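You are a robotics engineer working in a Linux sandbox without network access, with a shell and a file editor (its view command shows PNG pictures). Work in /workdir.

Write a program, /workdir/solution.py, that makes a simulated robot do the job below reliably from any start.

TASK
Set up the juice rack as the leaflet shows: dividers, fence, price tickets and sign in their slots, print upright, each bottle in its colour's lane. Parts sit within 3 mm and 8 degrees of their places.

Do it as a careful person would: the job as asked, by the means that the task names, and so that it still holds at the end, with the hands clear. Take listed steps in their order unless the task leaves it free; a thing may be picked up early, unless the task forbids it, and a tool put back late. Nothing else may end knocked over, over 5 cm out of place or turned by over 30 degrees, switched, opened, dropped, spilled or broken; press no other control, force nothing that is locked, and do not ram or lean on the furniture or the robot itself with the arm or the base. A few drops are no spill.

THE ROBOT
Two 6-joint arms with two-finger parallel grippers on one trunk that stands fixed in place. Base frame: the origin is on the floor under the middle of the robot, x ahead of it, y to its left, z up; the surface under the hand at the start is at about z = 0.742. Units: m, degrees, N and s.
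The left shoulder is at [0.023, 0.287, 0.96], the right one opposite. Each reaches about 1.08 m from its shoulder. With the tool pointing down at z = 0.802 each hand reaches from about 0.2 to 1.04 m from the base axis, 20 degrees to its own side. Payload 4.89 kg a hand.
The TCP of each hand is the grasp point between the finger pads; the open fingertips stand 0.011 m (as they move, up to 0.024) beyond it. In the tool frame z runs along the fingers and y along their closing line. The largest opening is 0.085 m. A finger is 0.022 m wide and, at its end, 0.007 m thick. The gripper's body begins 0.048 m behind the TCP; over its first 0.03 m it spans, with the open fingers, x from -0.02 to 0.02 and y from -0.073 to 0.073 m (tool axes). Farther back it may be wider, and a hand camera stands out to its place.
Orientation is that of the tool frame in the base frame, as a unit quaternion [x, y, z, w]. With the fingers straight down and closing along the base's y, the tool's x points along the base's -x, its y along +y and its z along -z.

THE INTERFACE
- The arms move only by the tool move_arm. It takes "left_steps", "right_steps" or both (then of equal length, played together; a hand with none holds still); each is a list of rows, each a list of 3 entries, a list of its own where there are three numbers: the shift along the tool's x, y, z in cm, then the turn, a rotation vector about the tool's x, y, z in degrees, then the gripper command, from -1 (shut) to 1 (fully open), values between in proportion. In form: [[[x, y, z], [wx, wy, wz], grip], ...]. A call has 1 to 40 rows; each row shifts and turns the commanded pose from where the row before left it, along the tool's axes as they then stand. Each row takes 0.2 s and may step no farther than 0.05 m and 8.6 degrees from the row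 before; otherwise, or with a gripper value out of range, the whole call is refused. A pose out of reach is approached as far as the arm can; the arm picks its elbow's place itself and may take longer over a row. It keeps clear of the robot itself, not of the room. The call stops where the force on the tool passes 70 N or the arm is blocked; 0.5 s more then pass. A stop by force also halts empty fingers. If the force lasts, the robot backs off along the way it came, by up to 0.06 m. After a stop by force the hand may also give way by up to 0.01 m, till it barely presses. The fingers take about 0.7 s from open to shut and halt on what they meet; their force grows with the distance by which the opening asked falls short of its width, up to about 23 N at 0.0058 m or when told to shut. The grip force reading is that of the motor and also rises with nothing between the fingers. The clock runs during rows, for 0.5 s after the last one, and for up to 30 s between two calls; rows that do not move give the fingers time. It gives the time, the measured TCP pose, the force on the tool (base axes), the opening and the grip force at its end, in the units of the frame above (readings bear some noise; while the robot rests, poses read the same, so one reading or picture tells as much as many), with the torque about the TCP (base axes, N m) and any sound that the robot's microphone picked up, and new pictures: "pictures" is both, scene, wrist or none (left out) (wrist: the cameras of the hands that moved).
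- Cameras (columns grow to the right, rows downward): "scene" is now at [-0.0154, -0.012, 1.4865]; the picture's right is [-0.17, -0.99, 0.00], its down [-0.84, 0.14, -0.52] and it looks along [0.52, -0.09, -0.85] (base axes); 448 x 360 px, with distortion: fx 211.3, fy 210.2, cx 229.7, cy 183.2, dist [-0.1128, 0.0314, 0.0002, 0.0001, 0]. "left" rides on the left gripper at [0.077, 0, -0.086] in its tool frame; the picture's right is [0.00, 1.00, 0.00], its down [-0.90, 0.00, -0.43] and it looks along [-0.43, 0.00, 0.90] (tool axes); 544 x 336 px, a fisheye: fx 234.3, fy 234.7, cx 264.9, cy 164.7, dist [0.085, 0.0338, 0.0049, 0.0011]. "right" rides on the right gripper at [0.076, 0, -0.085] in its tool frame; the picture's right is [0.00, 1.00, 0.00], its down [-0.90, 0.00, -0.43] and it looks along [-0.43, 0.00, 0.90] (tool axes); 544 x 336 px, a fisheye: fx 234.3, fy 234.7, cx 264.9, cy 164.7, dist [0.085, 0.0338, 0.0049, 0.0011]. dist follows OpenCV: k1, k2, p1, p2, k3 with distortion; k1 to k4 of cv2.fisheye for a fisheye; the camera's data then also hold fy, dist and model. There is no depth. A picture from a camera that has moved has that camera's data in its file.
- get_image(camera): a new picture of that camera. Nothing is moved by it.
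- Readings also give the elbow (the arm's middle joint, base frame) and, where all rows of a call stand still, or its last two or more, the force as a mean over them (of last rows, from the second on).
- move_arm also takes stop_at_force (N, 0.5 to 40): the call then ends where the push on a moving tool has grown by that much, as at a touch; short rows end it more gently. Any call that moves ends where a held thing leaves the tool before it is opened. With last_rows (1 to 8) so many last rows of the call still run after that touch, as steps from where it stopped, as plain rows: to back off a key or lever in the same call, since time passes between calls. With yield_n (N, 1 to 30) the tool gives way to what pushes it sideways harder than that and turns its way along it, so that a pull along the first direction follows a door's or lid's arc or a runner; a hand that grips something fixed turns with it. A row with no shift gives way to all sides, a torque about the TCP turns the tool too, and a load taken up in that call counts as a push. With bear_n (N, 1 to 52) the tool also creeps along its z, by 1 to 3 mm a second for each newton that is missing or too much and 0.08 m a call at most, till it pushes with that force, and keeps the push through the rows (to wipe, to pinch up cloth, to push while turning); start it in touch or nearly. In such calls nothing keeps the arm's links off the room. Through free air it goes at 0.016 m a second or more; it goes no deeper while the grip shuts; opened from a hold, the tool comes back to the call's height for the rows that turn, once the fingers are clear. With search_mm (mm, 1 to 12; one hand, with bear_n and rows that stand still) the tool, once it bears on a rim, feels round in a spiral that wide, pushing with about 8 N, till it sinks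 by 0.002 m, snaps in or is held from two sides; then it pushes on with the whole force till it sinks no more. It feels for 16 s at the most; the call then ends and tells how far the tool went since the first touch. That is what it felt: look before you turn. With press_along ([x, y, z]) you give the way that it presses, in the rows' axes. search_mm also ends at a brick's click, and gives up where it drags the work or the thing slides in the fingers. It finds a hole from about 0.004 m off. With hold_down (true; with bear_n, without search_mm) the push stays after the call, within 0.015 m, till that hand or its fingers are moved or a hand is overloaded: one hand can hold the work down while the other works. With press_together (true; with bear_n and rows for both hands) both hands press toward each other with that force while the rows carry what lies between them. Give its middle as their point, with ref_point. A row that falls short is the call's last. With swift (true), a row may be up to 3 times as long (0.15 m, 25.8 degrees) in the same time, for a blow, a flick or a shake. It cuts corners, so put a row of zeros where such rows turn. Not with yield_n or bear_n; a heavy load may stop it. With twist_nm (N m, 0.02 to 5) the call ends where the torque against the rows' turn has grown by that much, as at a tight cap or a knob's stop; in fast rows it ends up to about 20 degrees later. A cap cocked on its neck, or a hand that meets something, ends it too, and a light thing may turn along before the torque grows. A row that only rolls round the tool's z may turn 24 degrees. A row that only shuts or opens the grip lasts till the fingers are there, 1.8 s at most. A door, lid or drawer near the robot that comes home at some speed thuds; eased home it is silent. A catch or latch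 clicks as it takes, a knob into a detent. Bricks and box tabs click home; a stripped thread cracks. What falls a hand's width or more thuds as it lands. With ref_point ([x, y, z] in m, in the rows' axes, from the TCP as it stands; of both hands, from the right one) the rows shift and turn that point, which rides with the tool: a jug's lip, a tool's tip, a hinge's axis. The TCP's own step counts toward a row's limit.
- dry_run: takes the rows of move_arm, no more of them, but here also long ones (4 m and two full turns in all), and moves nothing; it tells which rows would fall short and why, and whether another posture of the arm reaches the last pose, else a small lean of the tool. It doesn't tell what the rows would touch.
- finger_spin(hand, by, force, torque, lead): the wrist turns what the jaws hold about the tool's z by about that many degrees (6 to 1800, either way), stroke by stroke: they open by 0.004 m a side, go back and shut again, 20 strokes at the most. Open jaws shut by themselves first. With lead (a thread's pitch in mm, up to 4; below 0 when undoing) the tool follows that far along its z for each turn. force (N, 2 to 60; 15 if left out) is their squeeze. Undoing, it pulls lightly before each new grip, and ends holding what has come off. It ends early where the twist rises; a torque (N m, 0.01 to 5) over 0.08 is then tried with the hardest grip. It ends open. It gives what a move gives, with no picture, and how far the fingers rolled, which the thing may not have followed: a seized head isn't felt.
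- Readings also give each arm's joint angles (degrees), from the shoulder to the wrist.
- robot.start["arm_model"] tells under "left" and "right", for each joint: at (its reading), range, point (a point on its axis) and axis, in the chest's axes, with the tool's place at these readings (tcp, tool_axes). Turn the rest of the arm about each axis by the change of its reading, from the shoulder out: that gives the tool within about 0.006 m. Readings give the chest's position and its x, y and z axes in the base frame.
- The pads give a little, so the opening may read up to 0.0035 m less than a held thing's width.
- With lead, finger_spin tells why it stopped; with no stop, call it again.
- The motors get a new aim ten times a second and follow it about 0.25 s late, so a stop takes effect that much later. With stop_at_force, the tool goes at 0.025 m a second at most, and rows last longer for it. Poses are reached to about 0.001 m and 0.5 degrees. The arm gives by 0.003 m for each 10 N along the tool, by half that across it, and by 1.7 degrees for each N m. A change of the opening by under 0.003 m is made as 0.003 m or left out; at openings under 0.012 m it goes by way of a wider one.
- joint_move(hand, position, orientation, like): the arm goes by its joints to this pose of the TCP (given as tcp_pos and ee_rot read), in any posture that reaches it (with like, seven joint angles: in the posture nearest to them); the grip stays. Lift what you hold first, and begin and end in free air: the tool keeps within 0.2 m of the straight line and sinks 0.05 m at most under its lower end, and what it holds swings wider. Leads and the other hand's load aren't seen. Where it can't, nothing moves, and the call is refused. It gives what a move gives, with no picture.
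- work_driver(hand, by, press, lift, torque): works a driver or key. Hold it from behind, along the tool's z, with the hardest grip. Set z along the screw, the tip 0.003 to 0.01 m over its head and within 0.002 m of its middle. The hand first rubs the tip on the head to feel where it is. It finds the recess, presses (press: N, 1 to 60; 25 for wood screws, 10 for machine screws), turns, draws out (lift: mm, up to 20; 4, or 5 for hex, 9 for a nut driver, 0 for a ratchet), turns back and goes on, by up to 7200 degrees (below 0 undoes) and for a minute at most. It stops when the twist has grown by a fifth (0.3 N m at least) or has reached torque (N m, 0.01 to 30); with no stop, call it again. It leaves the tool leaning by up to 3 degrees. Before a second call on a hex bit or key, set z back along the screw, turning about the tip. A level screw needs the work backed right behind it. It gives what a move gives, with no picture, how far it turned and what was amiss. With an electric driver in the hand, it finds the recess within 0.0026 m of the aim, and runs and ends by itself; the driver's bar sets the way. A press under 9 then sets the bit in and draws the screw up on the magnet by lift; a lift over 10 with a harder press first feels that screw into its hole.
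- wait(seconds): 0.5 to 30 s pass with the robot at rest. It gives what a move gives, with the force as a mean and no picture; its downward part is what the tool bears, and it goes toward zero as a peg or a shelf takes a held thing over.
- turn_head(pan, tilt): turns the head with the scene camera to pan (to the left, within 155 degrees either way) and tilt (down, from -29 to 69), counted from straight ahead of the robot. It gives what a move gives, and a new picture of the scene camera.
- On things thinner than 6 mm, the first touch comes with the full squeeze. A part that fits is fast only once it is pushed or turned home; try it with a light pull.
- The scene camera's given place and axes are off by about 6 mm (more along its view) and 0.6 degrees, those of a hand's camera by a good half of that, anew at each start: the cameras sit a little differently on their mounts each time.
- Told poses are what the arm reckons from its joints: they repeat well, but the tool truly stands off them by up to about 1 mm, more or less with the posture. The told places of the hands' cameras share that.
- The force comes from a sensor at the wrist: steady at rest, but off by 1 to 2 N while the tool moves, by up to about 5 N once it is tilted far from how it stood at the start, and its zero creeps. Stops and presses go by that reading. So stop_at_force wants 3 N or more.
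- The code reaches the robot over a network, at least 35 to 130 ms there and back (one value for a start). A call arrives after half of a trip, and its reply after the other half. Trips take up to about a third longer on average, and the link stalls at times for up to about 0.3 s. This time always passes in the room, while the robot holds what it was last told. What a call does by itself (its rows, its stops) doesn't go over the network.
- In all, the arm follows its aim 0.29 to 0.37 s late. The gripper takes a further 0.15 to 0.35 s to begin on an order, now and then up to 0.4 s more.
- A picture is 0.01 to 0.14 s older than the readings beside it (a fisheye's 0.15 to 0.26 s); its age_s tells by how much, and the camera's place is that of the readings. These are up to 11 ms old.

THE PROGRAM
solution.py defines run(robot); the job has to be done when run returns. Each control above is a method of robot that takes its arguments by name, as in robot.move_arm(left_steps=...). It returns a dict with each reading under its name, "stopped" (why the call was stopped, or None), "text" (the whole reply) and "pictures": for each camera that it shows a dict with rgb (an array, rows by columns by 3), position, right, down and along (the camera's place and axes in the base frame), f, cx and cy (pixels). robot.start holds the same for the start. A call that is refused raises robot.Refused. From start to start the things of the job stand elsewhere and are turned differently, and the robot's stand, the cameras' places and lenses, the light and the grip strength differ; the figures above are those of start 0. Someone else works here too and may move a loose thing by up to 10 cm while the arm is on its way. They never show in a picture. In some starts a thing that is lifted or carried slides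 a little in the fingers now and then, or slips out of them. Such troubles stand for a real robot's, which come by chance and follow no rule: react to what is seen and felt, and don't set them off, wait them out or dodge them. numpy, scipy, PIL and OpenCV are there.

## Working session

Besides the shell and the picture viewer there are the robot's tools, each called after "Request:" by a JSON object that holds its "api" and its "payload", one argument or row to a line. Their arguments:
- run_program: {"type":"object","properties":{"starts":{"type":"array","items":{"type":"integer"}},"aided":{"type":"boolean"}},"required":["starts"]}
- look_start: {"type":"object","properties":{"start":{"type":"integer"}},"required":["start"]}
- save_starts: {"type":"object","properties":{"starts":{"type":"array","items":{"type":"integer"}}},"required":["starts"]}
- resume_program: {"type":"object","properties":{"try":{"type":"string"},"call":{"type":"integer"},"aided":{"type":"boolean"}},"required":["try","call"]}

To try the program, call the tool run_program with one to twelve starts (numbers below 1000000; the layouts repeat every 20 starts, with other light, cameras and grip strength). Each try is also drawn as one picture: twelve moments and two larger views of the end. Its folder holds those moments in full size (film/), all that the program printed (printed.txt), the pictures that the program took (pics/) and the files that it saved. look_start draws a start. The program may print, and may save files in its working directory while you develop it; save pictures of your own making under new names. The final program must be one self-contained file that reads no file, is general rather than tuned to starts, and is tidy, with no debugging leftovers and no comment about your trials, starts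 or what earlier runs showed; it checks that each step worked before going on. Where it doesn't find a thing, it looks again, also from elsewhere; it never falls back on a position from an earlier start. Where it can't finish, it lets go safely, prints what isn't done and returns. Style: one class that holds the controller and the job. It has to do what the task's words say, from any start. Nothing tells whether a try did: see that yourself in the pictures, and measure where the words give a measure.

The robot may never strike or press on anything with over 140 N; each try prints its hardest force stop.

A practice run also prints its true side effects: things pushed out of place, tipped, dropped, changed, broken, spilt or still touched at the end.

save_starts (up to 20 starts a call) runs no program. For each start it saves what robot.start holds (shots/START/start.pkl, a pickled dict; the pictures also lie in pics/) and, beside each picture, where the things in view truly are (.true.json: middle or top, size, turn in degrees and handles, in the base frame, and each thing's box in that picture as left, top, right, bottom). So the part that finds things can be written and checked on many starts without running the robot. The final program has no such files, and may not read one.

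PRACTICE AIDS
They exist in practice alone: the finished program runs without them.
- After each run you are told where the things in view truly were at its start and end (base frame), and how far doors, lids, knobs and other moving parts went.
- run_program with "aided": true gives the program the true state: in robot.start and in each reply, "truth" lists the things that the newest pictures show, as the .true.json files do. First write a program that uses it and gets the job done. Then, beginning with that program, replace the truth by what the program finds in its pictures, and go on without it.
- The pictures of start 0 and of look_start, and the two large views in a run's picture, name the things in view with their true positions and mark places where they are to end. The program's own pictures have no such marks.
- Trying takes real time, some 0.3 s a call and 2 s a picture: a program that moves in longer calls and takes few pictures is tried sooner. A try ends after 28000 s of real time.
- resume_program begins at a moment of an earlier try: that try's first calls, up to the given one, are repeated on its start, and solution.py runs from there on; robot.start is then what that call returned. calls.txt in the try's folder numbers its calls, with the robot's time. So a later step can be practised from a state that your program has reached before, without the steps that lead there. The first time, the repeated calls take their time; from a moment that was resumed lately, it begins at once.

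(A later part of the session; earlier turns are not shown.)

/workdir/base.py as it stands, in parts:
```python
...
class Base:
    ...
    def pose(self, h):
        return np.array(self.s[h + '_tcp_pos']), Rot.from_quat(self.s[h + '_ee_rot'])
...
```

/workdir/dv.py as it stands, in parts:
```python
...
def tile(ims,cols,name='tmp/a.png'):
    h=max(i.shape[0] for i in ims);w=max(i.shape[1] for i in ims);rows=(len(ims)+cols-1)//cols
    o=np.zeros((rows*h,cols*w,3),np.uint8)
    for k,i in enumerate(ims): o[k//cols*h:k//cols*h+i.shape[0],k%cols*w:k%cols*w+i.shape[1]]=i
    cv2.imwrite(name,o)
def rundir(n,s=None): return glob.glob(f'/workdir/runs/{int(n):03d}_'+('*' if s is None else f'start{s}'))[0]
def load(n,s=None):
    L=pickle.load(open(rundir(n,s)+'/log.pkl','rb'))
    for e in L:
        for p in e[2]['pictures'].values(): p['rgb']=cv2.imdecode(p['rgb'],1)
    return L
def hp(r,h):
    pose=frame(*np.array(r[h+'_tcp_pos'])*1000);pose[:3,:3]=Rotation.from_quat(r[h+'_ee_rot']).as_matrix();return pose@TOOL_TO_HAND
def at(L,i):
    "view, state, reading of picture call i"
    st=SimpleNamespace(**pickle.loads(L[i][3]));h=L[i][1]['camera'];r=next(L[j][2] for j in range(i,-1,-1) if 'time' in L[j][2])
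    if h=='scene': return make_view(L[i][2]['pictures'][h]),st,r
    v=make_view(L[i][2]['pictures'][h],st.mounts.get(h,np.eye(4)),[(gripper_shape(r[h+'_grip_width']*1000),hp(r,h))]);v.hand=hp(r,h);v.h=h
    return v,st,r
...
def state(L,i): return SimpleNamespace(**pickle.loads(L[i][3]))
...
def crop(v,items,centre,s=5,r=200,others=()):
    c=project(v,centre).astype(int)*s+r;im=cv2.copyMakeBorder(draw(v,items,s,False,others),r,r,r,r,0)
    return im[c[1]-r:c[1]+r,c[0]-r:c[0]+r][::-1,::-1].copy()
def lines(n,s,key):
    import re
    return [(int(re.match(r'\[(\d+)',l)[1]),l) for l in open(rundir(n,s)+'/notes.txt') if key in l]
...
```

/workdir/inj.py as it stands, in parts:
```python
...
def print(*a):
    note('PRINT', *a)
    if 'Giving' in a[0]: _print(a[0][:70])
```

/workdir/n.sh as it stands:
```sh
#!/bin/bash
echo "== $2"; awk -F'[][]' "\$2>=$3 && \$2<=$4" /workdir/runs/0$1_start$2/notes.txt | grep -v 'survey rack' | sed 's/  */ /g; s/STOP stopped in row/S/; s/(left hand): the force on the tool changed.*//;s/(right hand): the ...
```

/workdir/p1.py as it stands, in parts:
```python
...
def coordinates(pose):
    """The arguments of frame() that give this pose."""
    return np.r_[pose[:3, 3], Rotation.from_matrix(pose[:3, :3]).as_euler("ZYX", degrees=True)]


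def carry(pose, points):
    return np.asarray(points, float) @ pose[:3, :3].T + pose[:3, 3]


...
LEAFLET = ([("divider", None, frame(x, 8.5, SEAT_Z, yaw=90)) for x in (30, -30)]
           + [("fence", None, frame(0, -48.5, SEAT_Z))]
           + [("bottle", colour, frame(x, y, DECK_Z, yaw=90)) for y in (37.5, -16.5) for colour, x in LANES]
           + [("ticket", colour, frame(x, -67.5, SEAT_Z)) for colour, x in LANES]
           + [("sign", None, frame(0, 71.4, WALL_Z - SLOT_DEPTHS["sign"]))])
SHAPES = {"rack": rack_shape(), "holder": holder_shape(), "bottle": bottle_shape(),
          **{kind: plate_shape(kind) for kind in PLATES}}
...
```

Request:
{"api": "run_program", "payload": {
  "starts": [70,71,72,73,74,75,76,77,78,79]
}}

```text
start 70: the program ran to its end; ended at 584 s after 262 calls; force stops 0; side effects: none; picture: runs/029_start70/film.png
truly, at the start (base frame, m): grey juice rack middle [0.652, -0.015, 0.804], turned 171.0 degrees; red sign middle [0.669, 0.215, 0.781], turned 0.0 degrees; clear fence middle [0.669, 0.17, 0.779], turned 0.0 degrees; white divider middle [0.707, 0.125, 0.775], turned 0.0 degrees; white divider middle [0.594, 0.125, 0.775], turned 0.0 degrees; pink price ticket middle [0.504, 0.125, 0.767], turned 0.0 degrees; yellow price ticket middle [0.524, 0.215, 0.767], turned 0.0 degrees; green price ticket middle [0.524, 0.17, 0.767], turned 0.0 degrees; pink juice bottle middle [0.661, -0.185, 0.803], turned -103.0 degrees; pink juice bottle middle [0.539, -0.258, 0.803], turned -94.0 degrees; yellow juice bottle middle [0.602, -0.254, 0.803], turned -86.0 degrees; yellow juice bottle middle [0.535, -0.193, 0.803], turned -60.0 degrees; green juice bottle middle [0.665, -0.25, 0.803], turned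 -69.0 degrees; green juice bottle middle [0.598, -0.189, 0.803], turned -77.0 degrees; bottle tray middle [0.6, -0.222, 0.756], turned -86.0 degrees; folded orange t-shirt middle [0.549, -0.424, 0.771], turned -89.0 degrees
truly, at the end (base frame, m): grey juice rack middle [0.652, -0.015, 0.804], turned 171.0 degrees; red sign middle [0.641, -0.086, 0.888], turned -9.0 degrees; clear fence middle [0.66, 0.032, 0.78], turned -9.0 degrees; white divider middle [0.62, -0.02, 0.776], turned 81.0 degrees; white divider middle [0.68, -0.029, 0.776], turned 81.0 degrees; pink price ticket middle [0.722, 0.043, 0.768], turned -9.0 degrees; yellow price ticket middle [0.663, 0.053, 0.768], turned -9.0 degrees; green price ticket middle [0.603, 0.06, 0.768], turned -9.0 degrees; pink juice bottle middle [0.705, -0.062, 0.815], turned -103.0 degrees; pink juice bottle middle [0.713, -0.009, 0.815], turned -92.0 degrees; yellow juice bottle middle [0.645, -0.052, 0.815], turned -86.0 degrees; yellow juice bottle middle [0.654, 0.001, 0.815], turned -60.0 degrees; green juice bottle middle [0.585, -0.043, 0.815], turned -69.0 degrees; green juice bottle middle [0.594, 0.01, 0.815], turned -77.0 degrees; silver stem middle [0.75, 0.438, 0.796], turned 90.0 degrees; red ticket holder middle [0.722, 0.382, 0.766], turned -180.0 degrees
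pink bottle: the pink bottle left the fingers
real 923

start 71: the program ran to its end; ended at 631 s after 300 calls; force stops 0; side effects: none; picture: runs/029_start71/film.png
truly, at the start (base frame, m): grey juice rack middle [0.51, -0.001, 0.804], turned -174.0 degrees; red sign middle [0.469, 0.215, 0.781], turned 0.0 degrees; clear fence middle [0.469, 0.17, 0.779], turned 0.0 degrees; white divider middle [0.507, 0.125, 0.775], turned 0.0 degrees; white divider middle [0.394, 0.125, 0.775], turned 0.0 degrees; pink price ticket middle [0.304, 0.125, 0.767], turned 0.0 degrees; yellow price ticket middle [0.324, 0.215, 0.767], turned 0.0 degrees; green price ticket middle [0.324, 0.17, 0.767], turned 0.0 degrees; pink juice bottle middle [0.514, -0.173, 0.803], turned -102.0 degrees; pink juice bottle middle [0.394, -0.25, 0.803], turned -93.0 degrees; yellow juice bottle middle [0.457, -0.244, 0.803], turned -85.0 degrees; yellow juice bottle middle [0.389, -0.184, 0.803], turned -59.0 degrees; green juice bottle middle [0.52, -0.239, 0.803], turned -68.0 degrees; green juice bottle middle [0.451, -0.179, 0.803], turned -76.0 degrees; price stand leaflet middle [0.79, 0.415, 0.873], turned -90.0 degrees; bottle tray middle [0.454, -0.211, 0.756], turned -85.0 degrees
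truly, at the end (base frame, m): grey juice rack middle [0.51, -0.001, 0.804], turned -174.0 degrees; red sign middle [0.519, -0.074, 0.888], turned 6.0 degrees; clear fence middle [0.505, 0.047, 0.78], turned 6.0 degrees; white divider middle [0.482, -0.013, 0.776], turned -84.0 degrees; white divider middle [0.542, -0.007, 0.776], turned -84.0 degrees; pink price ticket middle [0.562, 0.074, 0.768], turned 6.0 degrees; yellow price ticket middle [0.503, 0.067, 0.768], turned 6.0 degrees; green price ticket middle [0.443, 0.061, 0.768], turned 6.0 degrees; pink juice bottle middle [0.567, 0.022, 0.815], turned -102.0 degrees; pink juice bottle middle [0.574, -0.032, 0.815], turned -94.0 degrees; yellow juice bottle middle [0.509, 0.016, 0.815], turned -85.0 degrees; yellow juice bottle middle [0.514, -0.038, 0.815], turned -60.0 degrees; green juice bottle middle [0.45, 0.008, 0.815], turned -68.0 degrees; green juice bottle middle [0.454, -0.046, 0.815], turned -76.0 degrees; silver stem middle [0.55, 0.438, 0.796], turned 90.0 degrees; red ticket holder middle [0.522, 0.382, 0.766], turned 180.0 degrees
real 1008

start 72: the program ran to its end; ended at 946 s after 398 calls; force stops 0; side effects: none; picture: runs/029_start72/film.png
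truly, at the start (base frame, m): grey juice rack middle [0.585, -0.076, 0.804], turned 22.0 degrees; red sign middle [0.566, 0.161, 0.781], turned 1.0 degrees; clear fence middle [0.568, 0.116, 0.779], turned 1.0 degrees; white divider middle [0.607, 0.072, 0.775], turned 1.0 degrees; white divider middle [0.494, 0.069, 0.775], turned 1.0 degrees; pink price ticket middle [0.404, 0.067, 0.767], turned 1.0 degrees; yellow price ticket middle [0.422, 0.157, 0.767], turned 1.0 degrees; green price ticket middle [0.423, 0.112, 0.767], turned 1.0 degrees; pink juice bottle middle [0.579, -0.239, 0.803], turned -105.0 degrees; pink juice bottle middle [0.456, -0.309, 0.803], turned -96.0 degrees; yellow juice bottle middle [0.519, -0.307, 0.803], turned -88.0 degrees; yellow juice bottle middle [0.453, -0.243, 0.803], turned -62.0 degrees; green juice bottle middle [0.582, -0.305, 0.803], turned -71.0 degrees; green juice bottle middle [0.516, -0.241, 0.803], turned -79.0 degrees; bottle tray middle [0.517, -0.274, 0.756], turned -88.0 degrees; folded orange t-shirt middle [0.449, -0.475, 0.771], turned -89.0 degrees
truly, at the end (base frame, m): grey juice rack middle [0.585, -0.076, 0.804], turned 22.0 degrees; red sign middle [0.566, 0.159, 0.781], turned 2.0 degrees; clear fence middle [0.603, -0.122, 0.78], turned 22.0 degrees; white divider middle [0.61, -0.057, 0.776], turned -68.0 degrees; white divider middle [0.554, -0.079, 0.776], turned -69.0 degrees; pink price ticket middle [0.404, 0.063, 0.767], turned 2.0 degrees; yellow price ticket middle [0.421, 0.154, 0.767], turned 2.0 degrees; green price ticket middle [0.666, -0.117, 0.773], turned 23.0 degrees; pink juice bottle middle [0.514, -0.064, 0.815], turned -105.0 degrees; pink juice bottle middle [0.537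, -0.113, 0.815], turned -96.0 degrees; yellow juice bottle middle [0.59, -0.092, 0.815], turned -88.0 degrees; yellow juice bottle middle [0.571, -0.042, 0.815], turned -63.0 degrees; green juice bottle middle [0.627, -0.018, 0.815], turned -73.0 degrees; green juice bottle middle [0.646, -0.071, 0.815], turned -79.0 degrees; silver stem middle [0.65, 0.388, 0.796], turned 90.0 degrees; red ticket holder middle [0.622, 0.332, 0.766], turned 180.0 degrees
divider: the divider left the fingers
green ticket: the arm fell short
green ticket: the arm fell short
green ticket: the arm fell short
green ticket: the green ticket left the fingers
green ticket: the green ticket is not where it was
green ticket: it is not seen sitting in its place
green ticket: the arm fell short
green ticket: the arm fell short
green ticket: the arm fell short
green ticket: the arm fell short
green ticket: the arm fell short
green ticket: the arm fell short
Giving up: 12 attempts at the green ticket failed. Not done: green ticket, yellow ticket, pink ticket, sign.
real 1579

start 73: the program ran to its end; ended at 569 s after 251 calls; force stops 0; side effects: none; picture: runs/029_start73/film.png
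truly, at the start (base frame, m): grey juice rack middle [0.464, -0.053, 0.804], turned -172.0 degrees; red sign middle [0.46, 0.199, 0.781], turned 2.0 degrees; clear fence middle [0.462, 0.154, 0.779], turned 2.0 degrees; white divider middle [0.502, 0.111, 0.775], turned 2.0 degrees; white divider middle [0.389, 0.106, 0.775], turned 2.0 degrees; pink price ticket middle [0.299, 0.102, 0.767], turned 2.0 degrees; yellow price ticket middle [0.315, 0.193, 0.767], turned 2.0 degrees; green price ticket middle [0.317, 0.148, 0.767], turned 2.0 degrees; pink juice bottle middle [0.482, -0.197, 0.803], turned -107.0 degrees; pink juice bottle middle [0.356, -0.263, 0.803], turned -98.0 degrees; yellow juice bottle middle [0.419, -0.263, 0.803], turned -90.0 degrees; yellow juice bottle middle [0.356, -0.197, 0.803], turned -64.0 degrees; green juice bottle middle [0.482, -0.263, 0.803], turned -73.0 degrees; green juice bottle middle [0.419, -0.197, 0.803], turned -81.0 degrees; orange t-shirt middle [0.631, -0.43, 0.762], its own corners (two of the hem, then the upper outer ends) [[0.581, -0.453, 0.743], [0.635, -0.424, 0.742], [0.664, -0.492, 0.741], [0.587, -0.315, 0.741]], the middle of its top edge [0.676, -0.395, 0.742], 22% lying open; grey parts holder middle [0.412, 0.152, 0.75], turned -88.0 degrees
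truly, at the end (base frame, m): grey juice rack middle [0.464, -0.053, 0.804], turned -172.0 degrees; red sign middle [0.474, -0.124, 0.888], turned 8.0 degrees; clear fence middle [0.458, -0.005, 0.78], turned 7.0 degrees; white divider middle [0.435, -0.066, 0.776], turned -82.0 degrees; white divider middle [0.494, -0.058, 0.776], turned -82.0 degrees; pink price ticket middle [0.514, 0.022, 0.768], turned 8.0 degrees; yellow price ticket middle [0.455, 0.016, 0.768], turned 8.0 degrees; green price ticket middle [0.395, 0.006, 0.768], turned 8.0 degrees; pink juice bottle middle [0.529, -0.083, 0.815], turned -109.0 degrees; pink juice bottle middle [0.52, -0.029, 0.815], turned -98.0 degrees; yellow juice bottle middle [0.461, -0.037, 0.815], turned -90.0 degrees; yellow juice bottle middle [0.468, -0.091, 0.815], turned -64.0 degrees; green juice bottle middle [0.402, -0.044, 0.815], turned -73.0 degrees; green juice bottle middle [0.409, -0.099, 0.815], turned -80.0 degrees; silver stem middle [0.55, 0.438, 0.796], turned 90.0 degrees; red ticket holder middle [0.522, 0.382, 0.766], turned -180.0 degrees
real 915

start 74: the program ran to its end; ended at 574 s after 258 calls; force stops 0; side effects: none; picture: runs/029_start74/film.png
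truly, at the start (base frame, m): grey juice rack middle [0.493, -0.04, 0.804], turned -11.0 degrees; red sign middle [0.484, 0.208, 0.781], turned -1.0 degrees; clear fence middle [0.483, 0.163, 0.779], turned -1.0 degrees; white divider middle [0.52, 0.117, 0.775], turned -1.0 degrees; white divider middle [0.407, 0.119, 0.775], turned -1.0 degrees; pink price ticket middle [0.317, 0.121, 0.767], turned -1.0 degrees; yellow price ticket middle [0.339, 0.211, 0.767], turned -1.0 degrees; green price ticket middle [0.338, 0.166, 0.767], turned -1.0 degrees; pink juice bottle middle [0.494, -0.191, 0.803], turned -107.0 degrees; pink juice bottle middle [0.367, -0.257, 0.803], turned -98.0 degrees; yellow juice bottle middle [0.43, -0.257, 0.803], turned -90.0 degrees; yellow juice bottle middle [0.368, -0.191, 0.803], turned -64.0 degrees; green juice bottle middle [0.493, -0.257, 0.803], turned -73.0 degrees; green juice bottle middle [0.431, -0.191, 0.803], turned -81.0 degrees; orange t-shirt middle [0.631, -0.43, 0.762], its own corners (two of the hem, then the upper outer ends) [[0.581, -0.453, 0.743], [0.635, -0.424, 0.742], [0.664, -0.492, 0.741], [0.587, -0.315, 0.741]], the middle of its top edge [0.676, -0.395, 0.742], 22% lying open; price stand leaflet middle [0.79, 0.415, 0.873], turned -90.0 degrees
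truly, at the end (base frame, m): grey juice rack middle [0.493, -0.04, 0.804], turned -11.0 degrees; red sign middle [0.507, 0.03, 0.888], turned -11.0 degrees; clear fence middle [0.484, -0.088, 0.78], turned -11.0 degrees; white divider middle [0.524, -0.037, 0.776], turned 79.0 degrees; white divider middle [0.466, -0.025, 0.776], turned 79.0 degrees; pink price ticket middle [0.421, -0.096, 0.768], turned -11.0 degrees; yellow price ticket middle [0.48, -0.108, 0.768], turned -11.0 degrees; green price ticket middle [0.539, -0.119, 0.768], turned -11.0 degrees; pink juice bottle middle [0.44, 0.009, 0.815], turned -107.0 degrees; pink juice bottle middle [0.431, -0.045, 0.815], turned -98.0 degrees; yellow juice bottle middle [0.49, -0.056, 0.815], turned -90.0 degrees; yellow juice bottle middle [0.5, -0.003, 0.815], turned -64.0 degrees; green juice bottle middle [0.549, -0.068, 0.815], turned -73.0 degrees; green juice bottle middle [0.559, -0.014, 0.815], turned -81.0 degrees; silver stem middle [0.55, 0.438, 0.796], turned 90.0 degrees; red ticket holder middle [0.522, 0.382, 0.766], turned -180.0 degrees
real 925

start 75: the program ran to its end; ended at 664 s after 290 calls; force stops 0; side effects: none; picture: runs/029_start75/film.png
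truly, at the start (base frame, m): grey juice rack middle [0.358, -0.02, 0.804], turned -15.0 degrees; red sign middle [0.469, 0.215, 0.781], turned 0.0 degrees; clear fence middle [0.469, 0.17, 0.779], turned 0.0 degrees; white divider middle [0.507, 0.125, 0.775], turned 0.0 degrees; white divider middle [0.394, 0.125, 0.775], turned 0.0 degrees; pink price ticket middle [0.304, 0.125, 0.767], turned 0.0 degrees; yellow price ticket middle [0.324, 0.215, 0.767], turned 0.0 degrees; green price ticket middle [0.324, 0.17, 0.767], turned 0.0 degrees; pink juice bottle middle [0.516, -0.196, 0.803], turned -107.0 degrees; pink juice bottle middle [0.39, -0.262, 0.803], turned -98.0 degrees; yellow juice bottle middle [0.453, -0.262, 0.803], turned -90.0 degrees; yellow juice bottle middle [0.39, -0.196, 0.803], turned -64.0 degrees; green juice bottle middle [0.516, -0.262, 0.803], turned -73.0 degrees; green juice bottle middle [0.453, -0.196, 0.803], turned -81.0 degrees; grey parts holder middle [0.419, 0.17, 0.75], turned -90.0 degrees; silver foot middle [0.514, 0.295, 0.761], turned 90.0 degrees
truly, at the end (base frame, m): grey juice rack middle [0.359, -0.02, 0.804], turned -15.0 degrees; red sign middle [0.377, 0.048, 0.888], turned -15.0 degrees; clear fence middle [0.346, -0.068, 0.78], turned -15.0 degrees; white divider middle [0.39, -0.019, 0.776], turned 75.0 degrees; white divider middle [0.332, -0.004, 0.776], turned 75.0 degrees; pink price ticket middle [0.283, -0.07, 0.768], turned -15.0 degrees; yellow price ticket middle [0.341, -0.087, 0.768], turned -15.0 degrees; green price ticket middle [0.399, -0.103, 0.768], turned -15.0 degrees; pink juice bottle middle [0.309, 0.031, 0.815], turned -107.0 degrees; pink juice bottle middle [0.295, -0.02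, 0.815], turned -98.0 degrees; yellow juice bottle middle [0.368, 0.016, 0.815], turned -90.0 degrees; yellow juice bottle middle [0.354, -0.036, 0.815], turned -64.0 degrees; green juice bottle middle [0.427, 0.0, 0.815], turned -73.0 degrees; green juice bottle middle [0.412, -0.051, 0.815], turned -81.0 degrees; silver stem middle [0.55, 0.438, 0.796], turned 90.0 degrees; red ticket holder middle [0.522, 0.382, 0.766], turned 180.0 degrees
pink ticket: the hand met something on its way
real 1068

start 76: the program ran to its end; ended at 570 s after 252 calls; force stops 0; side effects: none; picture: runs/029_start76/film.png
truly, at the start (base frame, m): grey juice rack middle [0.508, -0.081, 0.804], turned 26.0 degrees; red sign middle [0.519, 0.165, 0.781], turned 0.0 degrees; clear fence middle [0.519, 0.12, 0.779], turned 0.0 degrees; white divider middle [0.557, 0.075, 0.775], turned 0.0 degrees; white divider middle [0.444, 0.075, 0.775], turned 0.0 degrees; pink price ticket middle [0.354, 0.075, 0.767], turned 0.0 degrees; yellow price ticket middle [0.374, 0.165, 0.767], turned 0.0 degrees; green price ticket middle [0.374, 0.12, 0.767], turned 0.0 degrees; pink juice bottle middle [0.532, -0.247, 0.803], turned -107.0 degrees; pink juice bottle middle [0.406, -0.313, 0.803], turned -98.0 degrees; yellow juice bottle middle [0.469, -0.313, 0.803], turned -90.0 degrees; yellow juice bottle middle [0.406, -0.247, 0.803], turned -64.0 degrees; green juice bottle middle [0.532, -0.313, 0.803], turned -73.0 degrees; green juice bottle middle [0.469, -0.247, 0.803], turned -81.0 degrees; grey parts holder middle [0.469, 0.12, 0.75], turned -90.0 degrees; orange t-shirt middle [0.681, -0.48, 0.762], its own corners (two of the hem, then the upper outer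 ends) [[0.631, -0.503, 0.743], [0.685, -0.474, 0.742], [0.714, -0.542, 0.741], [0.637, -0.365, 0.741]], the middle of its top edge [0.726, -0.445, 0.742], 22% lying open
truly, at the end (base frame, m): grey juice rack middle [0.508, -0.081, 0.804], turned 26.0 degrees; red sign middle [0.477, -0.017, 0.888], turned 26.0 degrees; clear fence middle [0.529, -0.124, 0.78], turned 26.0 degrees; white divider middle [0.531, -0.06, 0.776], turned -64.0 degrees; white divider middle [0.477, -0.086, 0.776], turned -64.0 degrees; pink price ticket middle [0.484, -0.169, 0.768], turned 26.0 degrees; yellow price ticket middle [0.538, -0.143, 0.768], turned 26.0 degrees; green price ticket middle [0.592, -0.116, 0.768], turned 26.0 degrees; pink juice bottle middle [0.437, -0.074, 0.815], turned -107.0 degrees; pink juice bottle middle [0.463, -0.122, 0.815], turned -97.0 degrees; yellow juice bottle middle [0.516, -0.095, 0.815], turned -90.0 degrees; yellow juice bottle middle [0.491, -0.047, 0.815], turned -64.0 degrees; green juice bottle middle [0.545, -0.02, 0.815], turned -72.0 degrees; green juice bottle middle [0.569, -0.07, 0.815], turned -81.0 degrees; silver stem middle [0.6, 0.388, 0.796], turned 90.0 degrees; red ticket holder middle [0.572, 0.332, 0.766], turned -180.0 degrees
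real 904

start 77: the program ran to its end; ended at 647 s after 298 calls; force stops 0; side effects: none; picture: runs/029_start77/film.png
truly, at the start (base frame, m): grey juice rack middle [0.578, -0.078, 0.804], turned 146.0 degrees; red sign middle [0.519, 0.165, 0.781], turned 0.0 degrees; clear fence middle [0.519, 0.12, 0.779], turned 0.0 degrees; white divider middle [0.557, 0.075, 0.775], turned 0.0 degrees; white divider middle [0.444, 0.075, 0.775], turned 0.0 degrees; pink price ticket middle [0.354, 0.075, 0.767], turned 0.0 degrees; yellow price ticket middle [0.374, 0.165, 0.767], turned 0.0 degrees; green price ticket middle [0.374, 0.12, 0.767], turned 0.0 degrees; pink juice bottle middle [0.532, -0.247, 0.803], turned -107.0 degrees; pink juice bottle middle [0.406, -0.313, 0.803], turned -98.0 degrees; yellow juice bottle middle [0.469, -0.313, 0.803], turned -90.0 degrees; yellow juice bottle middle [0.406, -0.247, 0.803], turned -64.0 degrees; green juice bottle middle [0.532, -0.313, 0.803], turned -73.0 degrees; green juice bottle middle [0.469, -0.247, 0.803], turned -81.0 degrees; bottle tray middle [0.469, -0.28, 0.756], turned -90.0 degrees; silver foot middle [0.564, 0.245, 0.761], turned 90.0 degrees
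truly, at the end (base frame, m): grey juice rack middle [0.578, -0.078, 0.804], turned 146.0 degrees; red sign middle [0.539, -0.137, 0.888], turned -34.0 degrees; clear fence middle [0.606, -0.037, 0.78], turned -34.0 degrees; white divider middle [0.548, -0.069, 0.776], turned 56.0 degrees; white divider middle [0.598, -0.102, 0.776], turned 56.0 degrees; pink price ticket middle [0.667, -0.054, 0.768], turned -34.0 degrees; yellow price ticket middle [0.617, -0.021, 0.768], turned -34.0 degrees; green price ticket middle [0.566, 0.011, 0.768], turned -34.0 degrees; pink juice bottle middle [0.607, -0.143, 0.815], turned -107.0 degrees; pink juice bottle middle [0.637, -0.098, 0.815], turned -98.0 degrees; yellow juice bottle middle [0.588, -0.064, 0.815], turned -90.0 degrees; yellow juice bottle middle [0.558, -0.109, 0.815], turned -64.0 degrees; green juice bottle middle [0.538, -0.03, 0.815], turned -73.0 degrees; green juice bottle middle [0.506, -0.075, 0.815], turned -81.0 degrees; silver stem middle [0.6, 0.388, 0.796], turned 90.0 degrees; red ticket holder middle [0.572, 0.332, 0.766], turned -180.0 degrees
pink bottle: it is not seen sitting in its place
pink bottle: it is not seen sitting in its place
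pink bottle: it is not seen sitting in its place
real 1037

start 78: the program ran to its end; ended at 614 s after 285 calls; force stops 0; side effects: none; picture: runs/029_start78/film.png
truly, at the start (base frame, m): grey juice rack middle [0.396, 0.023, 0.804], turned 161.0 degrees; red sign middle [0.486, 0.26, 0.781], turned 1.0 degrees; clear fence middle [0.487, 0.215, 0.779], turned 1.0 degrees; white divider middle [0.526, 0.17, 0.775], turned 1.0 degrees; white divider middle [0.413, 0.168, 0.775], turned 1.0 degrees; pink price ticket middle [0.323, 0.167, 0.767], turned 1.0 degrees; yellow price ticket middle [0.341, 0.257, 0.767], turned 1.0 degrees; green price ticket middle [0.342, 0.212, 0.767], turned 1.0 degrees; pink juice bottle middle [0.528, -0.142, 0.803], turned -107.0 degrees; pink juice bottle middle [0.402, -0.208, 0.803], turned -98.0 degrees; yellow juice bottle middle [0.465, -0.208, 0.803], turned -90.0 degrees; yellow juice bottle middle [0.402, -0.142, 0.803], turned -64.0 degrees; green juice bottle middle [0.528, -0.208, 0.803], turned -73.0 degrees; green juice bottle middle [0.465, -0.142, 0.803], turned -81.0 degrees; silver foot middle [0.564, 0.345, 0.761], turned 90.0 degrees; red ticket holder middle [0.572, 0.432, 0.766], turned 180.0 degrees
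truly, at the end (base frame, m): grey juice rack middle [0.397, 0.023, 0.804], turned 161.0 degrees; red sign middle [0.374, -0.044, 0.888], turned -19.0 degrees; clear fence middle [0.413, 0.069, 0.78], turned -19.0 degrees; white divider middle [0.365, 0.024, 0.776], turned 71.0 degrees; white divider middle [0.422, 0.005, 0.776], turned 71.0 degrees; pink price ticket middle [0.476, 0.069, 0.768], turned -19.0 degrees; yellow price ticket middle [0.419, 0.088, 0.768], turned -19.0 degrees; green price ticket middle [0.362, 0.108, 0.768], turned -19.0 degrees; pink juice bottle middle [0.441, -0.03, 0.815], turned -107.0 degrees; pink juice bottle middle [0.458, 0.02, 0.815], turned -98.0 degrees; yellow juice bottle middle [0.384, -0.012, 0.815], turned -90.0 degrees; yellow juice bottle middle [0.401, 0.039, 0.815], turned -64.0 degrees; green juice bottle middle [0.344, 0.059, 0.815], turned -73.0 degrees; green juice bottle middle [0.327, 0.007, 0.815], turned -81.0 degrees; silver stem middle [0.6, 0.488, 0.796], turned 90.0 degrees; red ticket holder middle [0.572, 0.432, 0.766], turned 180.0 degrees
sign: it is not seen sitting in its place
real 989

start 79: the program ran to its end; ended at 603 s after 269 calls; force stops 0; side effects: none; picture: runs/029_start79/film.png
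truly, at the start (base frame, m): grey juice rack middle [0.55, -0.086, 0.804], turned 155.0 degrees; red sign middle [0.519, 0.165, 0.781], turned 0.0 degrees; clear fence middle [0.519, 0.12, 0.779], turned 0.0 degrees; white divider middle [0.557, 0.075, 0.775], turned 0.0 degrees; white divider middle [0.444, 0.075, 0.775], turned 0.0 degrees; pink price ticket middle [0.354, 0.075, 0.767], turned 0.0 degrees; yellow price ticket middle [0.374, 0.165, 0.767], turned 0.0 degrees; green price ticket middle [0.374, 0.12, 0.767], turned 0.0 degrees; pink juice bottle middle [0.532, -0.247, 0.803], turned -107.0 degrees; pink juice bottle middle [0.406, -0.313, 0.803], turned -98.0 degrees; yellow juice bottle middle [0.469, -0.313, 0.803], turned -90.0 degrees; yellow juice bottle middle [0.406, -0.247, 0.803], turned -64.0 degrees; green juice bottle middle [0.532, -0.313, 0.803], turned -73.0 degrees; green juice bottle middle [0.469, -0.247, 0.803], turned -81.0 degrees; grey parts holder middle [0.469, 0.12, 0.75], turned -90.0 degrees; bottle tray middle [0.469, -0.28, 0.756], turned -90.0 degrees
truly, at the end (base frame, m): grey juice rack middle [0.55, -0.086, 0.804], turned 155.0 degrees; red sign middle [0.521, -0.15, 0.888], turned -25.0 degrees; clear fence middle [0.571, -0.042, 0.78], turned -25.0 degrees; white divider middle [0.519, -0.081, 0.776], turned 65.0 degrees; white divider middle [0.574, -0.107, 0.776], turned 65.0 degrees; pink price ticket middle [0.634, -0.049, 0.768], turned -25.0 degrees; yellow price ticket middle [0.58, -0.024, 0.768], turned -25.0 degrees; green price ticket middle [0.525, 0.002, 0.768], turned -25.0 degrees; pink juice bottle middle [0.589, -0.146, 0.815], turned -107.0 degrees; pink juice bottle middle [0.611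, -0.096, 0.815], turned -98.0 degrees; yellow juice bottle middle [0.557, -0.071, 0.815], turned -90.0 degrees; yellow juice bottle middle [0.534, -0.12, 0.815], turned -65.0 degrees; green juice bottle middle [0.504, -0.045, 0.815], turned -73.0 degrees; green juice bottle middle [0.481, -0.094, 0.815], turned -81.0 degrees; silver stem middle [0.6, 0.388, 0.796], turned 90.0 degrees; red ticket holder middle [0.572, 0.332, 0.766], turned 180.0 degrees
green bottle: it is not seen sitting in its place
pink bottle: the pink bottle is not where it was
real 942
```

```bash
cd /workdir && ./n.sh 29 72 205 290 | grep -v -E 'holder \[|^\[[0-9]+\] (sign|ticket) \[' | head -70; cat ik.py
```

```text
== 72
[206] track rack [-0.36 -0.1 0.09 0.07] 0.64 0.73
[208] check [ 0.21 0.07 4.67 -0.75 -10.89 4. ] 0.46 0.3 False None None
[216] seek [577.2 48.5 758. ] <244> [584.48 6.67 867.82 55.63 -0.09 81.34] None
[216] recover 2 0
[219] pinch True [ 0.26 -0.24 0.24 0.04 0.13 0.12] [0.2, 0.2, 0.8]
[220] width 41.5 12.6 [-0.9, 1.1, 3.3]
[221] width 41.5 12.8 None
[222] offer 41.5 None
[222] green ticket grip -142.71 [23.08 0. 48.2 0. 40. 0. ] 2.24
[224] green ticket seen [ 0. -0.17 -0. 0.01 0. 0.26] 0.47 0.0 None
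[224] PRINT green ticket: the green ticket is not where it was
[241] track rack [-0.35 -0.4 0.03 -0.03] 0.68 0.74
[243] check [-1.5 -0.25 9.98 -0.01 -0. 4.04] 0.4 0.34 False None None
[251] seek [587.9 -19.5 758. ] <258> [585.1 5.46 867.74 55.24 -0.24 80.52] None
[251] recover 1 0
[254] pinch False [ 1.01 0.17 -3.84 0.12 -0.24 0.14] [-0.5, 0.0, 2.8]
[255] width 42.9 16.0 [0.7, 0.1, 5.8]
[256] width 42.9 16.1 None
[257] offer 42.9 None
[257] green ticket grip -140.49 [-14.99 0. 51.97 -0. -10. -0. ] 8.73
[259] green ticket seen [ 0.34 -0.63 0. 0.23 0. -0.45] 0.79 0.01 green
[261] width 2.0
[266] track rack [-0.69 -0.2 -0.44 -0. ] 0.71 0.74
[268] track rack [ 0.35 0.04 -0.24 0.03] 0.22 0.63
[268] above None [ 3.48 19.5 ] [0.1, -0.2, -0.2] None 0
[269] floor None [3.67 1.48] [-0.7, 0.3, 0.6] None 0
[270] end True [2.93 2.51] [1.4, 1.0, 0.0] None 0
[271] down True [6.16 3.28] [1.8, 2.9, 0.1] None 0
[274] track rack [ 0.11 0.2 -0.59 -0.07] 0.31 0.68
[274] above None [ 3.85 20.8 ] [-0.2, -0.2, 0.0] None 0.7
[275] floor None [4.09 1.12] [-0.5, -0.3, -0.2] None 0.7
[276] end True [2.47 2.52] [-0.7, -0.3, 0.1] None 0.7
[277] down True [6.19 3.25] [1.6, -0.3, 0.8] None 0.7
[280] track rack [-0.1 -0.07 -0.17 -0.11] 0.16 0.61
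[280] above None [ 4.66 21.62] [0.2, -0.6, 0.0] None -0.7
[281] floor None [4.16 7.19] [0.7, -0.1, 1.9] None -0.7
[282] end False [-7.61 7.98] [0.0, -1.2, 0.0] None -0.7
[285] track rack [ 0.08 0.01 -0.2 0.06] 0.31 0.64
[285] above None [ 4.71 19.57] [-0.2, -0.8, -0.9] None 1.4
[286] floor None [3.63 4.75] [-0.4, -0.8, 0.6] None 1.4
[287] end True [1.81 5.59] [0.0, 0.3, 0.4] None 1.4
[288] down True [4.99 5.55] [0.4, -0.6, 1.3] None 1.4
from dv import *
R0=pickle.load(open(rundir(17,21)+'/log.pkl','rb'))[0][2];M=R0['arm_model']
def fk(h,q,links=False):
    m=M[h];T=np.eye(4);P=[]
    for a,p,ax,qq in zip(m['at'],m['point'],m['axis'],q):
        p=np.array(p)*1000+(0,0,960);S=np.eye(4);S[:3,:3]=Rotation.from_rotvec(np.array(ax)*(qq-a),degrees=True).as_matrix();S[:3,3]=p-S[:3,:3]@p;P.append(carry(T,p));T=T@S
    E=frame(*np.array(m['tcp'])*1000+(0,0,960));E[:3,:3]=np.array(m['tool_axes']).T
    return np.array(P) if links else T@E@TOOL_TO_HAND
def err(A,B): return np.r_[(B-A)[:3,3],3*Rotation.from_matrix(B[:3,:3]@A[:3,:3].T).as_rotvec(degrees=True)]
def ik(h,goal,q=None):
    q=np.array(M[h]['at'],float) if q is None else q.copy();a=coordinates(fk(h,q));b=coordinates(goal)
    for u in np.linspace(0,1,25):
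        G=frame(*a+(b-a)*u)
        for _ in range(2):
            A=fk(h,q);J=np.stack([err(A,fk(h,q+.1*e))/.1 for e in np.eye(7)],1);q+=np.linalg.solve(J.T@J+1e-3*np.eye(7),J.T@err(A,G))
    return q,norm(err(fk(h,q),goal))
if __name__=='__main__':
    for x,y in ((450,0),(550,0),(400,-60),(620,60)):
        for yaw in (0,20):
            O=frame(x,y,1030,yaw,roll=45);print(x,y,yaw,'R',ik('right',O)[0].round())
            for spin in (0,90,-90,-179):
                q,e=ik('left',O@frame(roll=-90)@frame(yaw=spin));print('   ',spin,q.round(),round(e))
```

```bash
cd /workdir && ./n.sh 29 72 165 205 | grep -v -E 'holder \[|^\[[0-9]+\] (sign|ticket) \[' ; python - <<'E'
from dv import *
L=pickle.load(open(rundir(29,72)+'/log.pkl','rb'))
for i,l in lines(29,72,'PRINT'):
    r=L[i][2]
    if 'time' in r:
        h=state(L,i).hand;print(i,l[-32:-1],h,coordinates(hp(r,h)).round(),r[h+'_joint angles'])
E
grep TEXT runs/029_start72/notes.txt | head -5
```

```text
== 72
[165] width 28.4
[168] track rack [ 0.46 0.11 -0.58 0.17] 0.5 0.69
[170] track rack [-0.03 -0.09 -0.03 -0.04] 0.76 0.78
[171] down True [-0.33 0.85 -0.5 0.07 0. -0.09] [-0.4, -0.7, -0.2]
[176] track rack [-0.46 -0.38 -0.14 -0.11] 0.8 0.84
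[176] check [ 0.08 -1.21 0. -0. 0. 0. ] 0.91 0.9 True pink None
[177] green ticket grip 6.0 [ 0. -1.63 52.21 0. 0. 2.03] 11.83
[179] green ticket seen [-0.03 -0.24 -0. 0.06 0. -0.16] 0.87 0.22 green
[181] width 2.0
[183] TEXT left hand out of reach, approached as far as the arm can: row 22 (row 22: joint 3 at its end (1 is at the shoulder); short by 0.026 m and 2
[183] PRINT green ticket: the arm fell short
[188] TEXT left hand out of reach, approached as far as the arm can: row 6 (row 6: joint 3 at its end (1 is at the shoulder); short by 0.017 m and 3.0
[188] PRINT green ticket: the arm fell short
[193] TEXT left hand out of reach, approached as far as the arm can: row 6 (row 6: joint 3 at its end (1 is at the shoulder); short by 0.016 m and 3.0
[193] PRINT green ticket: the arm fell short
[194] S 10 (left hand): the held thing left the tool; the commanded pose is now the measured one
[194] PRINT green ticket: the green ticket left the fingers
53 r: the divider left the fingers left [555. -83. 918. -68.   6.   0.] [35.6, 35.8, 0.0, 74.6, 105.7, 93.1, -32.7]
183 reen ticket: the arm fell short left [ 666. -146.  942.   21.    3.   14.] [35.1, 70.7, 0.0, 4.7, 61.8, 94.8, 56.8]
188 reen ticket: the arm fell short left [ 667. -141.  967.   17.    7.   11.] [33.9, 70.2, 0.0, 1.9, 59.3, 91.7, 50.2]
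193 reen ticket: the arm fell short left [ 667. -142.  966.   17.    7.   11.] [34.0, 69.7, 0.0, 3.0, 60.0, 91.8, 50.7]
194 e green ticket left the fingers left [ 577.   48. 1025.    3.   13.    1.] [21.9, 26.0, 0.0, 72.8, 86.1, 85.8, 23.9]
322 reen ticket: the arm fell short left [ 684. -136.  918.   24.   21.    5.] [28.8, 73.2, 0.0, 3.6, 59.6, 77.3, 49.7]
337 reen ticket: the arm fell short left [ 684. -136.  918.   24.   21.    5.] [28.7, 73.9, 0.0, 2.1, 58.7, 77.3, 49.6]
352 reen ticket: the arm fell short left [ 684. -134.  918.   24.   20.    6.] [28.8, 73.0, 0.0, 3.8, 59.6, 77.8, 49.6]
367 reen ticket: the arm fell short left [ 685. -134.  918.   24.   21.    5.] [28.6, 74.2, 0.0, 1.4, 58.3, 77.2, 49.4]
382 reen ticket: the arm fell short left [ 686. -132.  918.   24.   21.    5.] [28.5, 71.8, 0.0, 6.3, 61.0, 77.3, 49.4]
397 reen ticket: the arm fell short left [ 684. -131.  918.   24.   20.    6.] [28.7, 74.1, 0.0, 1.4, 57.9, 78.2, 49.7]
397 llow ticket, pink ticket, sign. left [ 684. -131.  918.   24.   20.    6.] [28.7, 74.1, 0.0, 1.4, 57.9, 78.2, 49.7]
[183] TEXT left hand out of reach, approached as far as the arm can: row 22 (row 22: joint 3 at its end (1 is at the shoulder); short by 0.026 m and 2.0 degrees)
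[188] TEXT left hand out of reach, approached as far as the arm can: row 6 (row 6: joint 3 at its end (1 is at the shoulder); short by 0.017 m and 3.0 degrees)
[193] TEXT left hand out of reach, approached as far as the arm can: row 6 (row 6: joint 3 at its end (1 is at the shoulder); short by 0.016 m and 3.0 degrees)
[322] TEXT left hand out of reach, approached as far as the arm can: row 6 (row 6: joint 3 at its end (1 is at the shoulder); short by 0.003 m and 5.0 degrees)
[337] TEXT left hand out of reach, approached as far as the arm can: row 6 (row 6: joint 3 at its end (1 is at the shoulder); short by 0.002 m and 5.0 degrees)
```

```bash
cd /workdir && for s in 71 75 77 78 79; do echo == $s; grep -B3 -h 'PRINT' runs/029_start$s/notes.txt | grep -v STOP | sed 's/  */ /g' | cut -c1-140; done; grep -h -E 'down True.* (0.7|-0.7|1.4|-1.4)$' runs/029_start7[013-9]/notes.txt runs/028*/notes.txt | wc -l; grep -l -E 'down True.* (0.7|-0.7|1.4|-1.4)$' runs/029*/notes.txt runs/028*/notes.txt; grep -c 'out of reach' runs/028*/notes.txt runs/029*/notes.txt | grep -v ':0'; python - <<'E'
import cv2
a=cv2.imread('/workdir/runs/029_start73/film/'+sorted(__import__('os').listdir('/workdir/runs/029_start73/film'))[-1]);b=cv2.imread('/workdir/runs/029_start70/film/00_0s.png')
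cv2.imwrite('/workdir/tmp/a.png',cv2.resize(cv2.hconcat([a,b]),None,fx=1.6,fy=1.6,interpolation=cv2.INTER_CUBIC))
E
```

```text
== 71
== 75
[221] track holder [ 0.07 0.15 -0.2 0.09] 0.88 0.9
[221] pink ticket seen [0.14 0.03 0. 0.26 0. 0.31] 0.92 0.02 pink
[222] TEXT left hand out of reach, approached as far as the arm can: row 22 (row 22: the arm would meet the robot's body; short by 0.005 m a
[222] PRINT pink ticket: the hand met something on its way
== 77
[124] down True [-0.36 0.07 0.22 0.03 -0. 0.05] [0.2, -1.1, 0.7]
[129] track rack [-0.16 -0.5 0.04 -0.06] 0.69 0.75
[129] check [0.77 0.13 0.01 0. 0. 0. ] 0.67 0.31 True pink None
[129] PRINT pink bottle: it is not seen sitting in its place
--
[145] down True [-0.27 -0.15 0.32 -0.09 -0. -0.1 ] [-0.1, -0.2, -1.3]
[150] track rack [ 0.09 -0.33 0.23 -0.06] 0.62 0.69
[150] check [0.79 0.76 0.01 0. 0. 0. ] 0.7 0.36 True pink None
[150] PRINT pink bottle: it is not seen sitting in its place
--
[164] down True [-0.53 -0.33 0.03 0.01 0. 0. ] [-0.6, 0.1, 0.3]
[169] track rack [-0.31 -0.29 -0.08 -0.06] 0.66 0.76
[169] check [0.85 0.11 0.01 0. 0. 0. ] 0.65 0.46 True pink None
[169] PRINT pink bottle: it is not seen sitting in its place
== 78
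[244] down True [2.17 6.28] [-0.2, -0.3, 1.2] None 0
[249] track rack [-0.65 0.2 -0.58 -0.22] 0.5 0.59
[251] check [-4.71 0.15 7.01 -0.2 4.52 0.11] 0.92 0.72 False None None
[251] PRINT sign: it is not seen sitting in its place
== 79
[94] down True [-0.21 -0.34 0.11 0.03 -0.1 -0. ] [-0.3, 0.7, -0.6]
[99] track rack [-0.19 0.05 -0.3 0.08] 0.63 0.7
[99] check [-0.35 0.22 0. -0. 0. 0. ] 0.61 0.52 True green None
[99] PRINT green bottle: it is not seen sitting in its place
--
[165] track rack [ 0.22 -0.45 -0.4 0.02] 0.66 0.74
[165] check [-0.1 -0.18 0. -0. 0. 0. ] 0.83 0.62 True yellow None
[167] pink bottle seen [-3.73 0.87 -0. -0. 0. 0. ] 0.48 0.19 pink
[167] PRINT pink bottle: the pink bottle is not where it was
17
runs/029_start71/notes.txt
runs/029_start72/notes.txt
runs/029_start74/notes.txt
runs/029_start75/notes.txt
runs/029_start79/notes.txt
runs/028_start62/notes.txt
runs/028_start63/notes.txt
runs/028_start64/notes.txt
runs/028_start67/notes.txt
runs/028_start68/notes.txt
runs/028_start69/notes.txt
runs/028_start69/notes.txt:1
runs/029_start72/notes.txt:9
runs/029_start75/notes.txt:1
```

View /workdir/tmp/a.png

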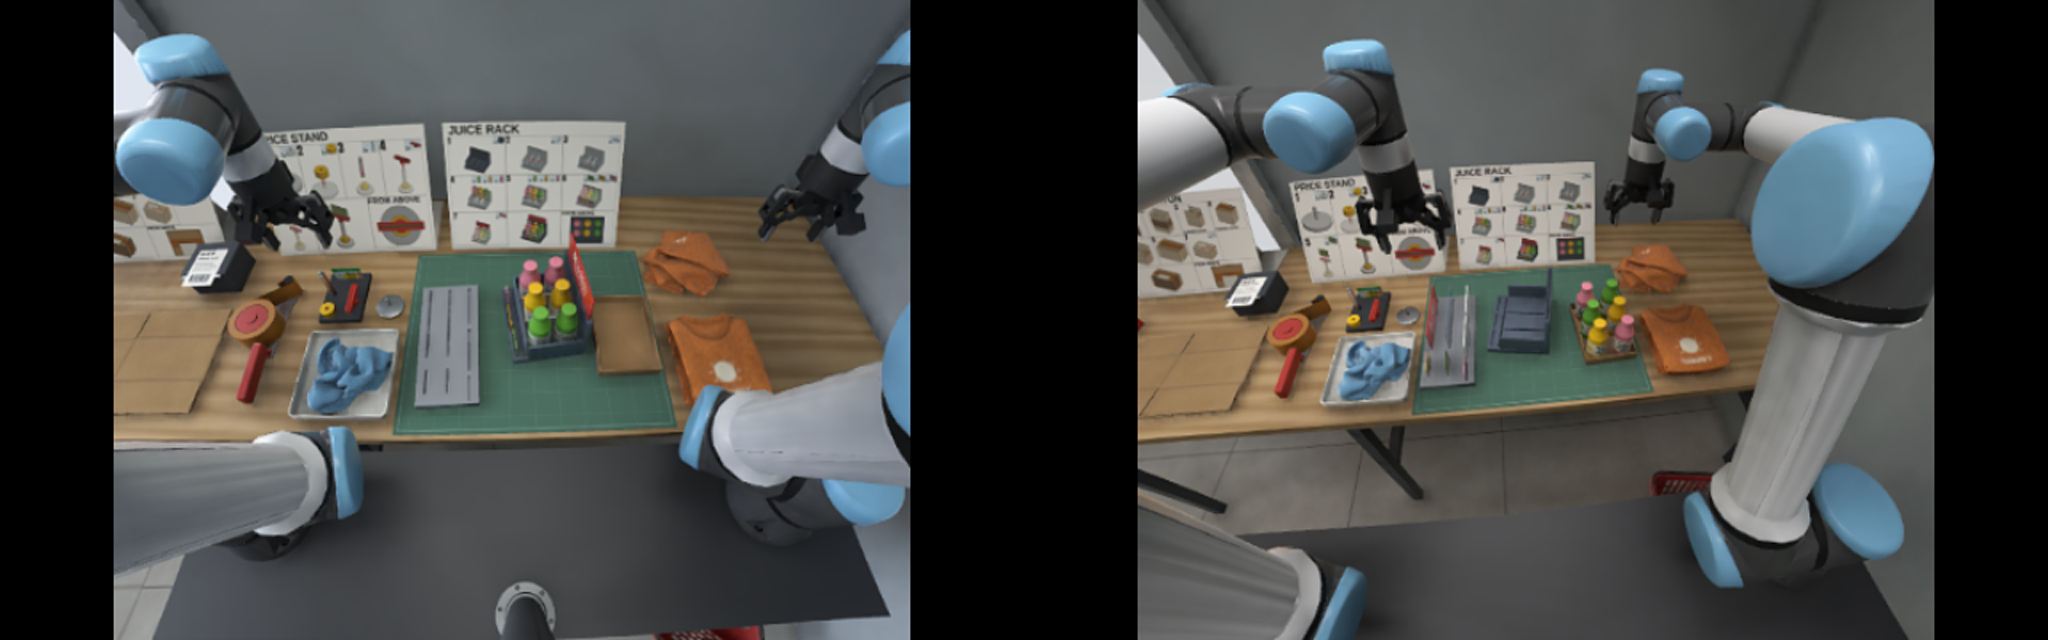

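```bash
cd /workdir && grep -h 'ticket grip' runs/029_start75/notes.txt | sed 's/  */ /g'; grep -h 'out of reach' runs/028_start69/notes.txt | cut -c1-170; ./n.sh 29 78 238 251 | grep -v track; python - <<'E'
import glob,re
for f in sorted(glob.glob('/workdir/runs/02[89]*/notes.txt')):
    if 'start72' in f: continue
    cur=[];k=None
    for l in open(f):
        m=re.match(r'\[(\d+)\] (?:\w+ )?(\w+) seen',l)
        if m: k=m[2];cur=[];i=m[1]
        m=re.match(r'\[(\d+)\] +(floor|end|down) (\w+) \[(.*?)\]',l)
        if m and k!='bottle': cur.append(('| ' if m[2]=='floor' else '')+m[2][0]+('!' if m[3]=='False' else '')+' '+','.join(f'{float(x):.1f}' for x in m[4].split()))
        if 'check' in l and len(cur)>3: print(f[14:25],i,k,' '.join(cur));cur=[]
from dv import *
ims=[]
for s,i in ((77,129),(77,150),(79,99)):
    L=load(29,s);v,st,r=at(L,i);p=st.rack.pose@LEAFLET[len(st.placed)][2]
    ims.append(crop(v,[(SHAPES['bottle'],p)],carry(p,(0,0,80)),4,220,[(SHAPES['rack'],st.rack.pose)]))
tile(ims,3)
E
```

```text
[181] green ticket grip 6.0 [ 0. 0.19 52.24 0. 0. -0.23] 11.7
[200] yellow ticket grip 6.0 [ 0. 0.14 52.24 0. 0. -0.17] 11.71
[219] pink ticket grip 3.43 [-13.2 -0.91 46.07 -1.55 -49.98 2.02] 5.93
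[233] pink ticket grip 3.3 [-20.62 0.36 49.93 0.27 -30. -0.54] 6.93
[193] TEXT left hand out of reach, approached as far as the arm can: row 5 (row 5: the arm would meet the other arm; short by 0.024 m and 0.0 degrees)
== 78
[241] above None [ 4.13 30.18] [-0.3, -0.2, -0.1] None 0
[242] floor None [ 4.2 12.48] [-0.5, -0.6, -0.3] None 0
[243] end True [-1.62 13.78] [-0.7, -0.4, -0.1] None 0
[244] down True [2.17 6.28] [-0.2, -0.3, 1.2] None 0
[251] check [-4.71 0.15 7.01 -0.2 4.52 0.11] 0.92 0.72 False None None
[251] PRINT sign: it is not seen sitting in its place
028_start62 235 ticket | f 4.0,5.5 e -1.6,6.1 d 1.9,4.8 | f 4.2,5.5 e -1.9,5.4 d 1.6,2.5
028_start63 350 ticket | f 3.0,-1.1 e 2.0,0.2 d 5.4,-2.7 | f 2.9,-0.4 e 1.7,-0.3 d 5.6,-2.5
028_start64 196 ticket | f 3.3,3.7 e! -8.6,4.4 | f 4.5,0.3 e -0.5,0.3 d 2.8,-3.1
028_start67 207 ticket | f 4.1,4.0 e! -7.9,4.8 | f 4.3,0.4 e 0.4,0.1 d 3.8,-3.8
028_start68 194 ticket | f 3.5,1.8 e -1.6,3.0 d 1.4,2.1 | f 4.2,0.3 e -0.9,0.5 d 2.7,-3.2
028_start69 232 ticket | f 3.4,-0.3 e 0.2,0.0 d 4.0,-1.4 | f 4.0,-0.2 e 0.6,-0.3 d 4.0,-4.0
029_start71 177 ticket | f 4.5,4.1 e! -8.1,4.6 | f 5.1,3.7 e -2.2,3.9 d 0.8,2.0 | f 3.3,4.1 e! -8.3,5.1 | f 4.4,0.3 e -0.6,0.1 d 2.9,-3.6
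029_start71 212 ticket | f 3.4,3.6 e -7.4,3.6 d -4.2,2.1 | f 3.8,3.0 e -4.5,3.5 d -1.6,1.9 | f 4.0,4.0 e! -7.7,3.9 | f 4.2,0.0 e -0.3,-0.4 d 3.2,-4.0
029_start71 248 ticket | f 4.5,3.5 e! -8.2,4.9 | f 4.0,3.4 e! -8.3,3.7 | f 4.4,3.9 e! -8.0,4.6 | f 5.0,-0.4 e -0.6,-0.5 d 2.5,-4.1
029_start74 177 ticket | f 3.6,0.1 e -0.7,0.2 d 3.0,-1.2 | f 4.2,0.0 e -0.4,0.4 d 3.4,-3.7
029_start75 28 divider | f 4.4,16.1 e -1.8,16.1 d 4.5,12.7 | f 3.9,23.5 e -3.6,24.0 d 2.5,14.3
029_start75 254 sign | f 3.6,15.2 e -0.7,15.4 d 4.1,10.6 | f 4.5,16.0 e -1.4,17.0 d 3.6,11.1 | f 3.5,16.4 e -2.3,17.6 d 2.5,12.1 | f 4.8,17.2 e -2.8,18.5 d 2.0,12.1
029_start79 227 ticket | f 4.1,4.1 e! -8.2,5.6 | f 3.5,0.4 e -0.5,0.4 d 3.1,-3.5
```

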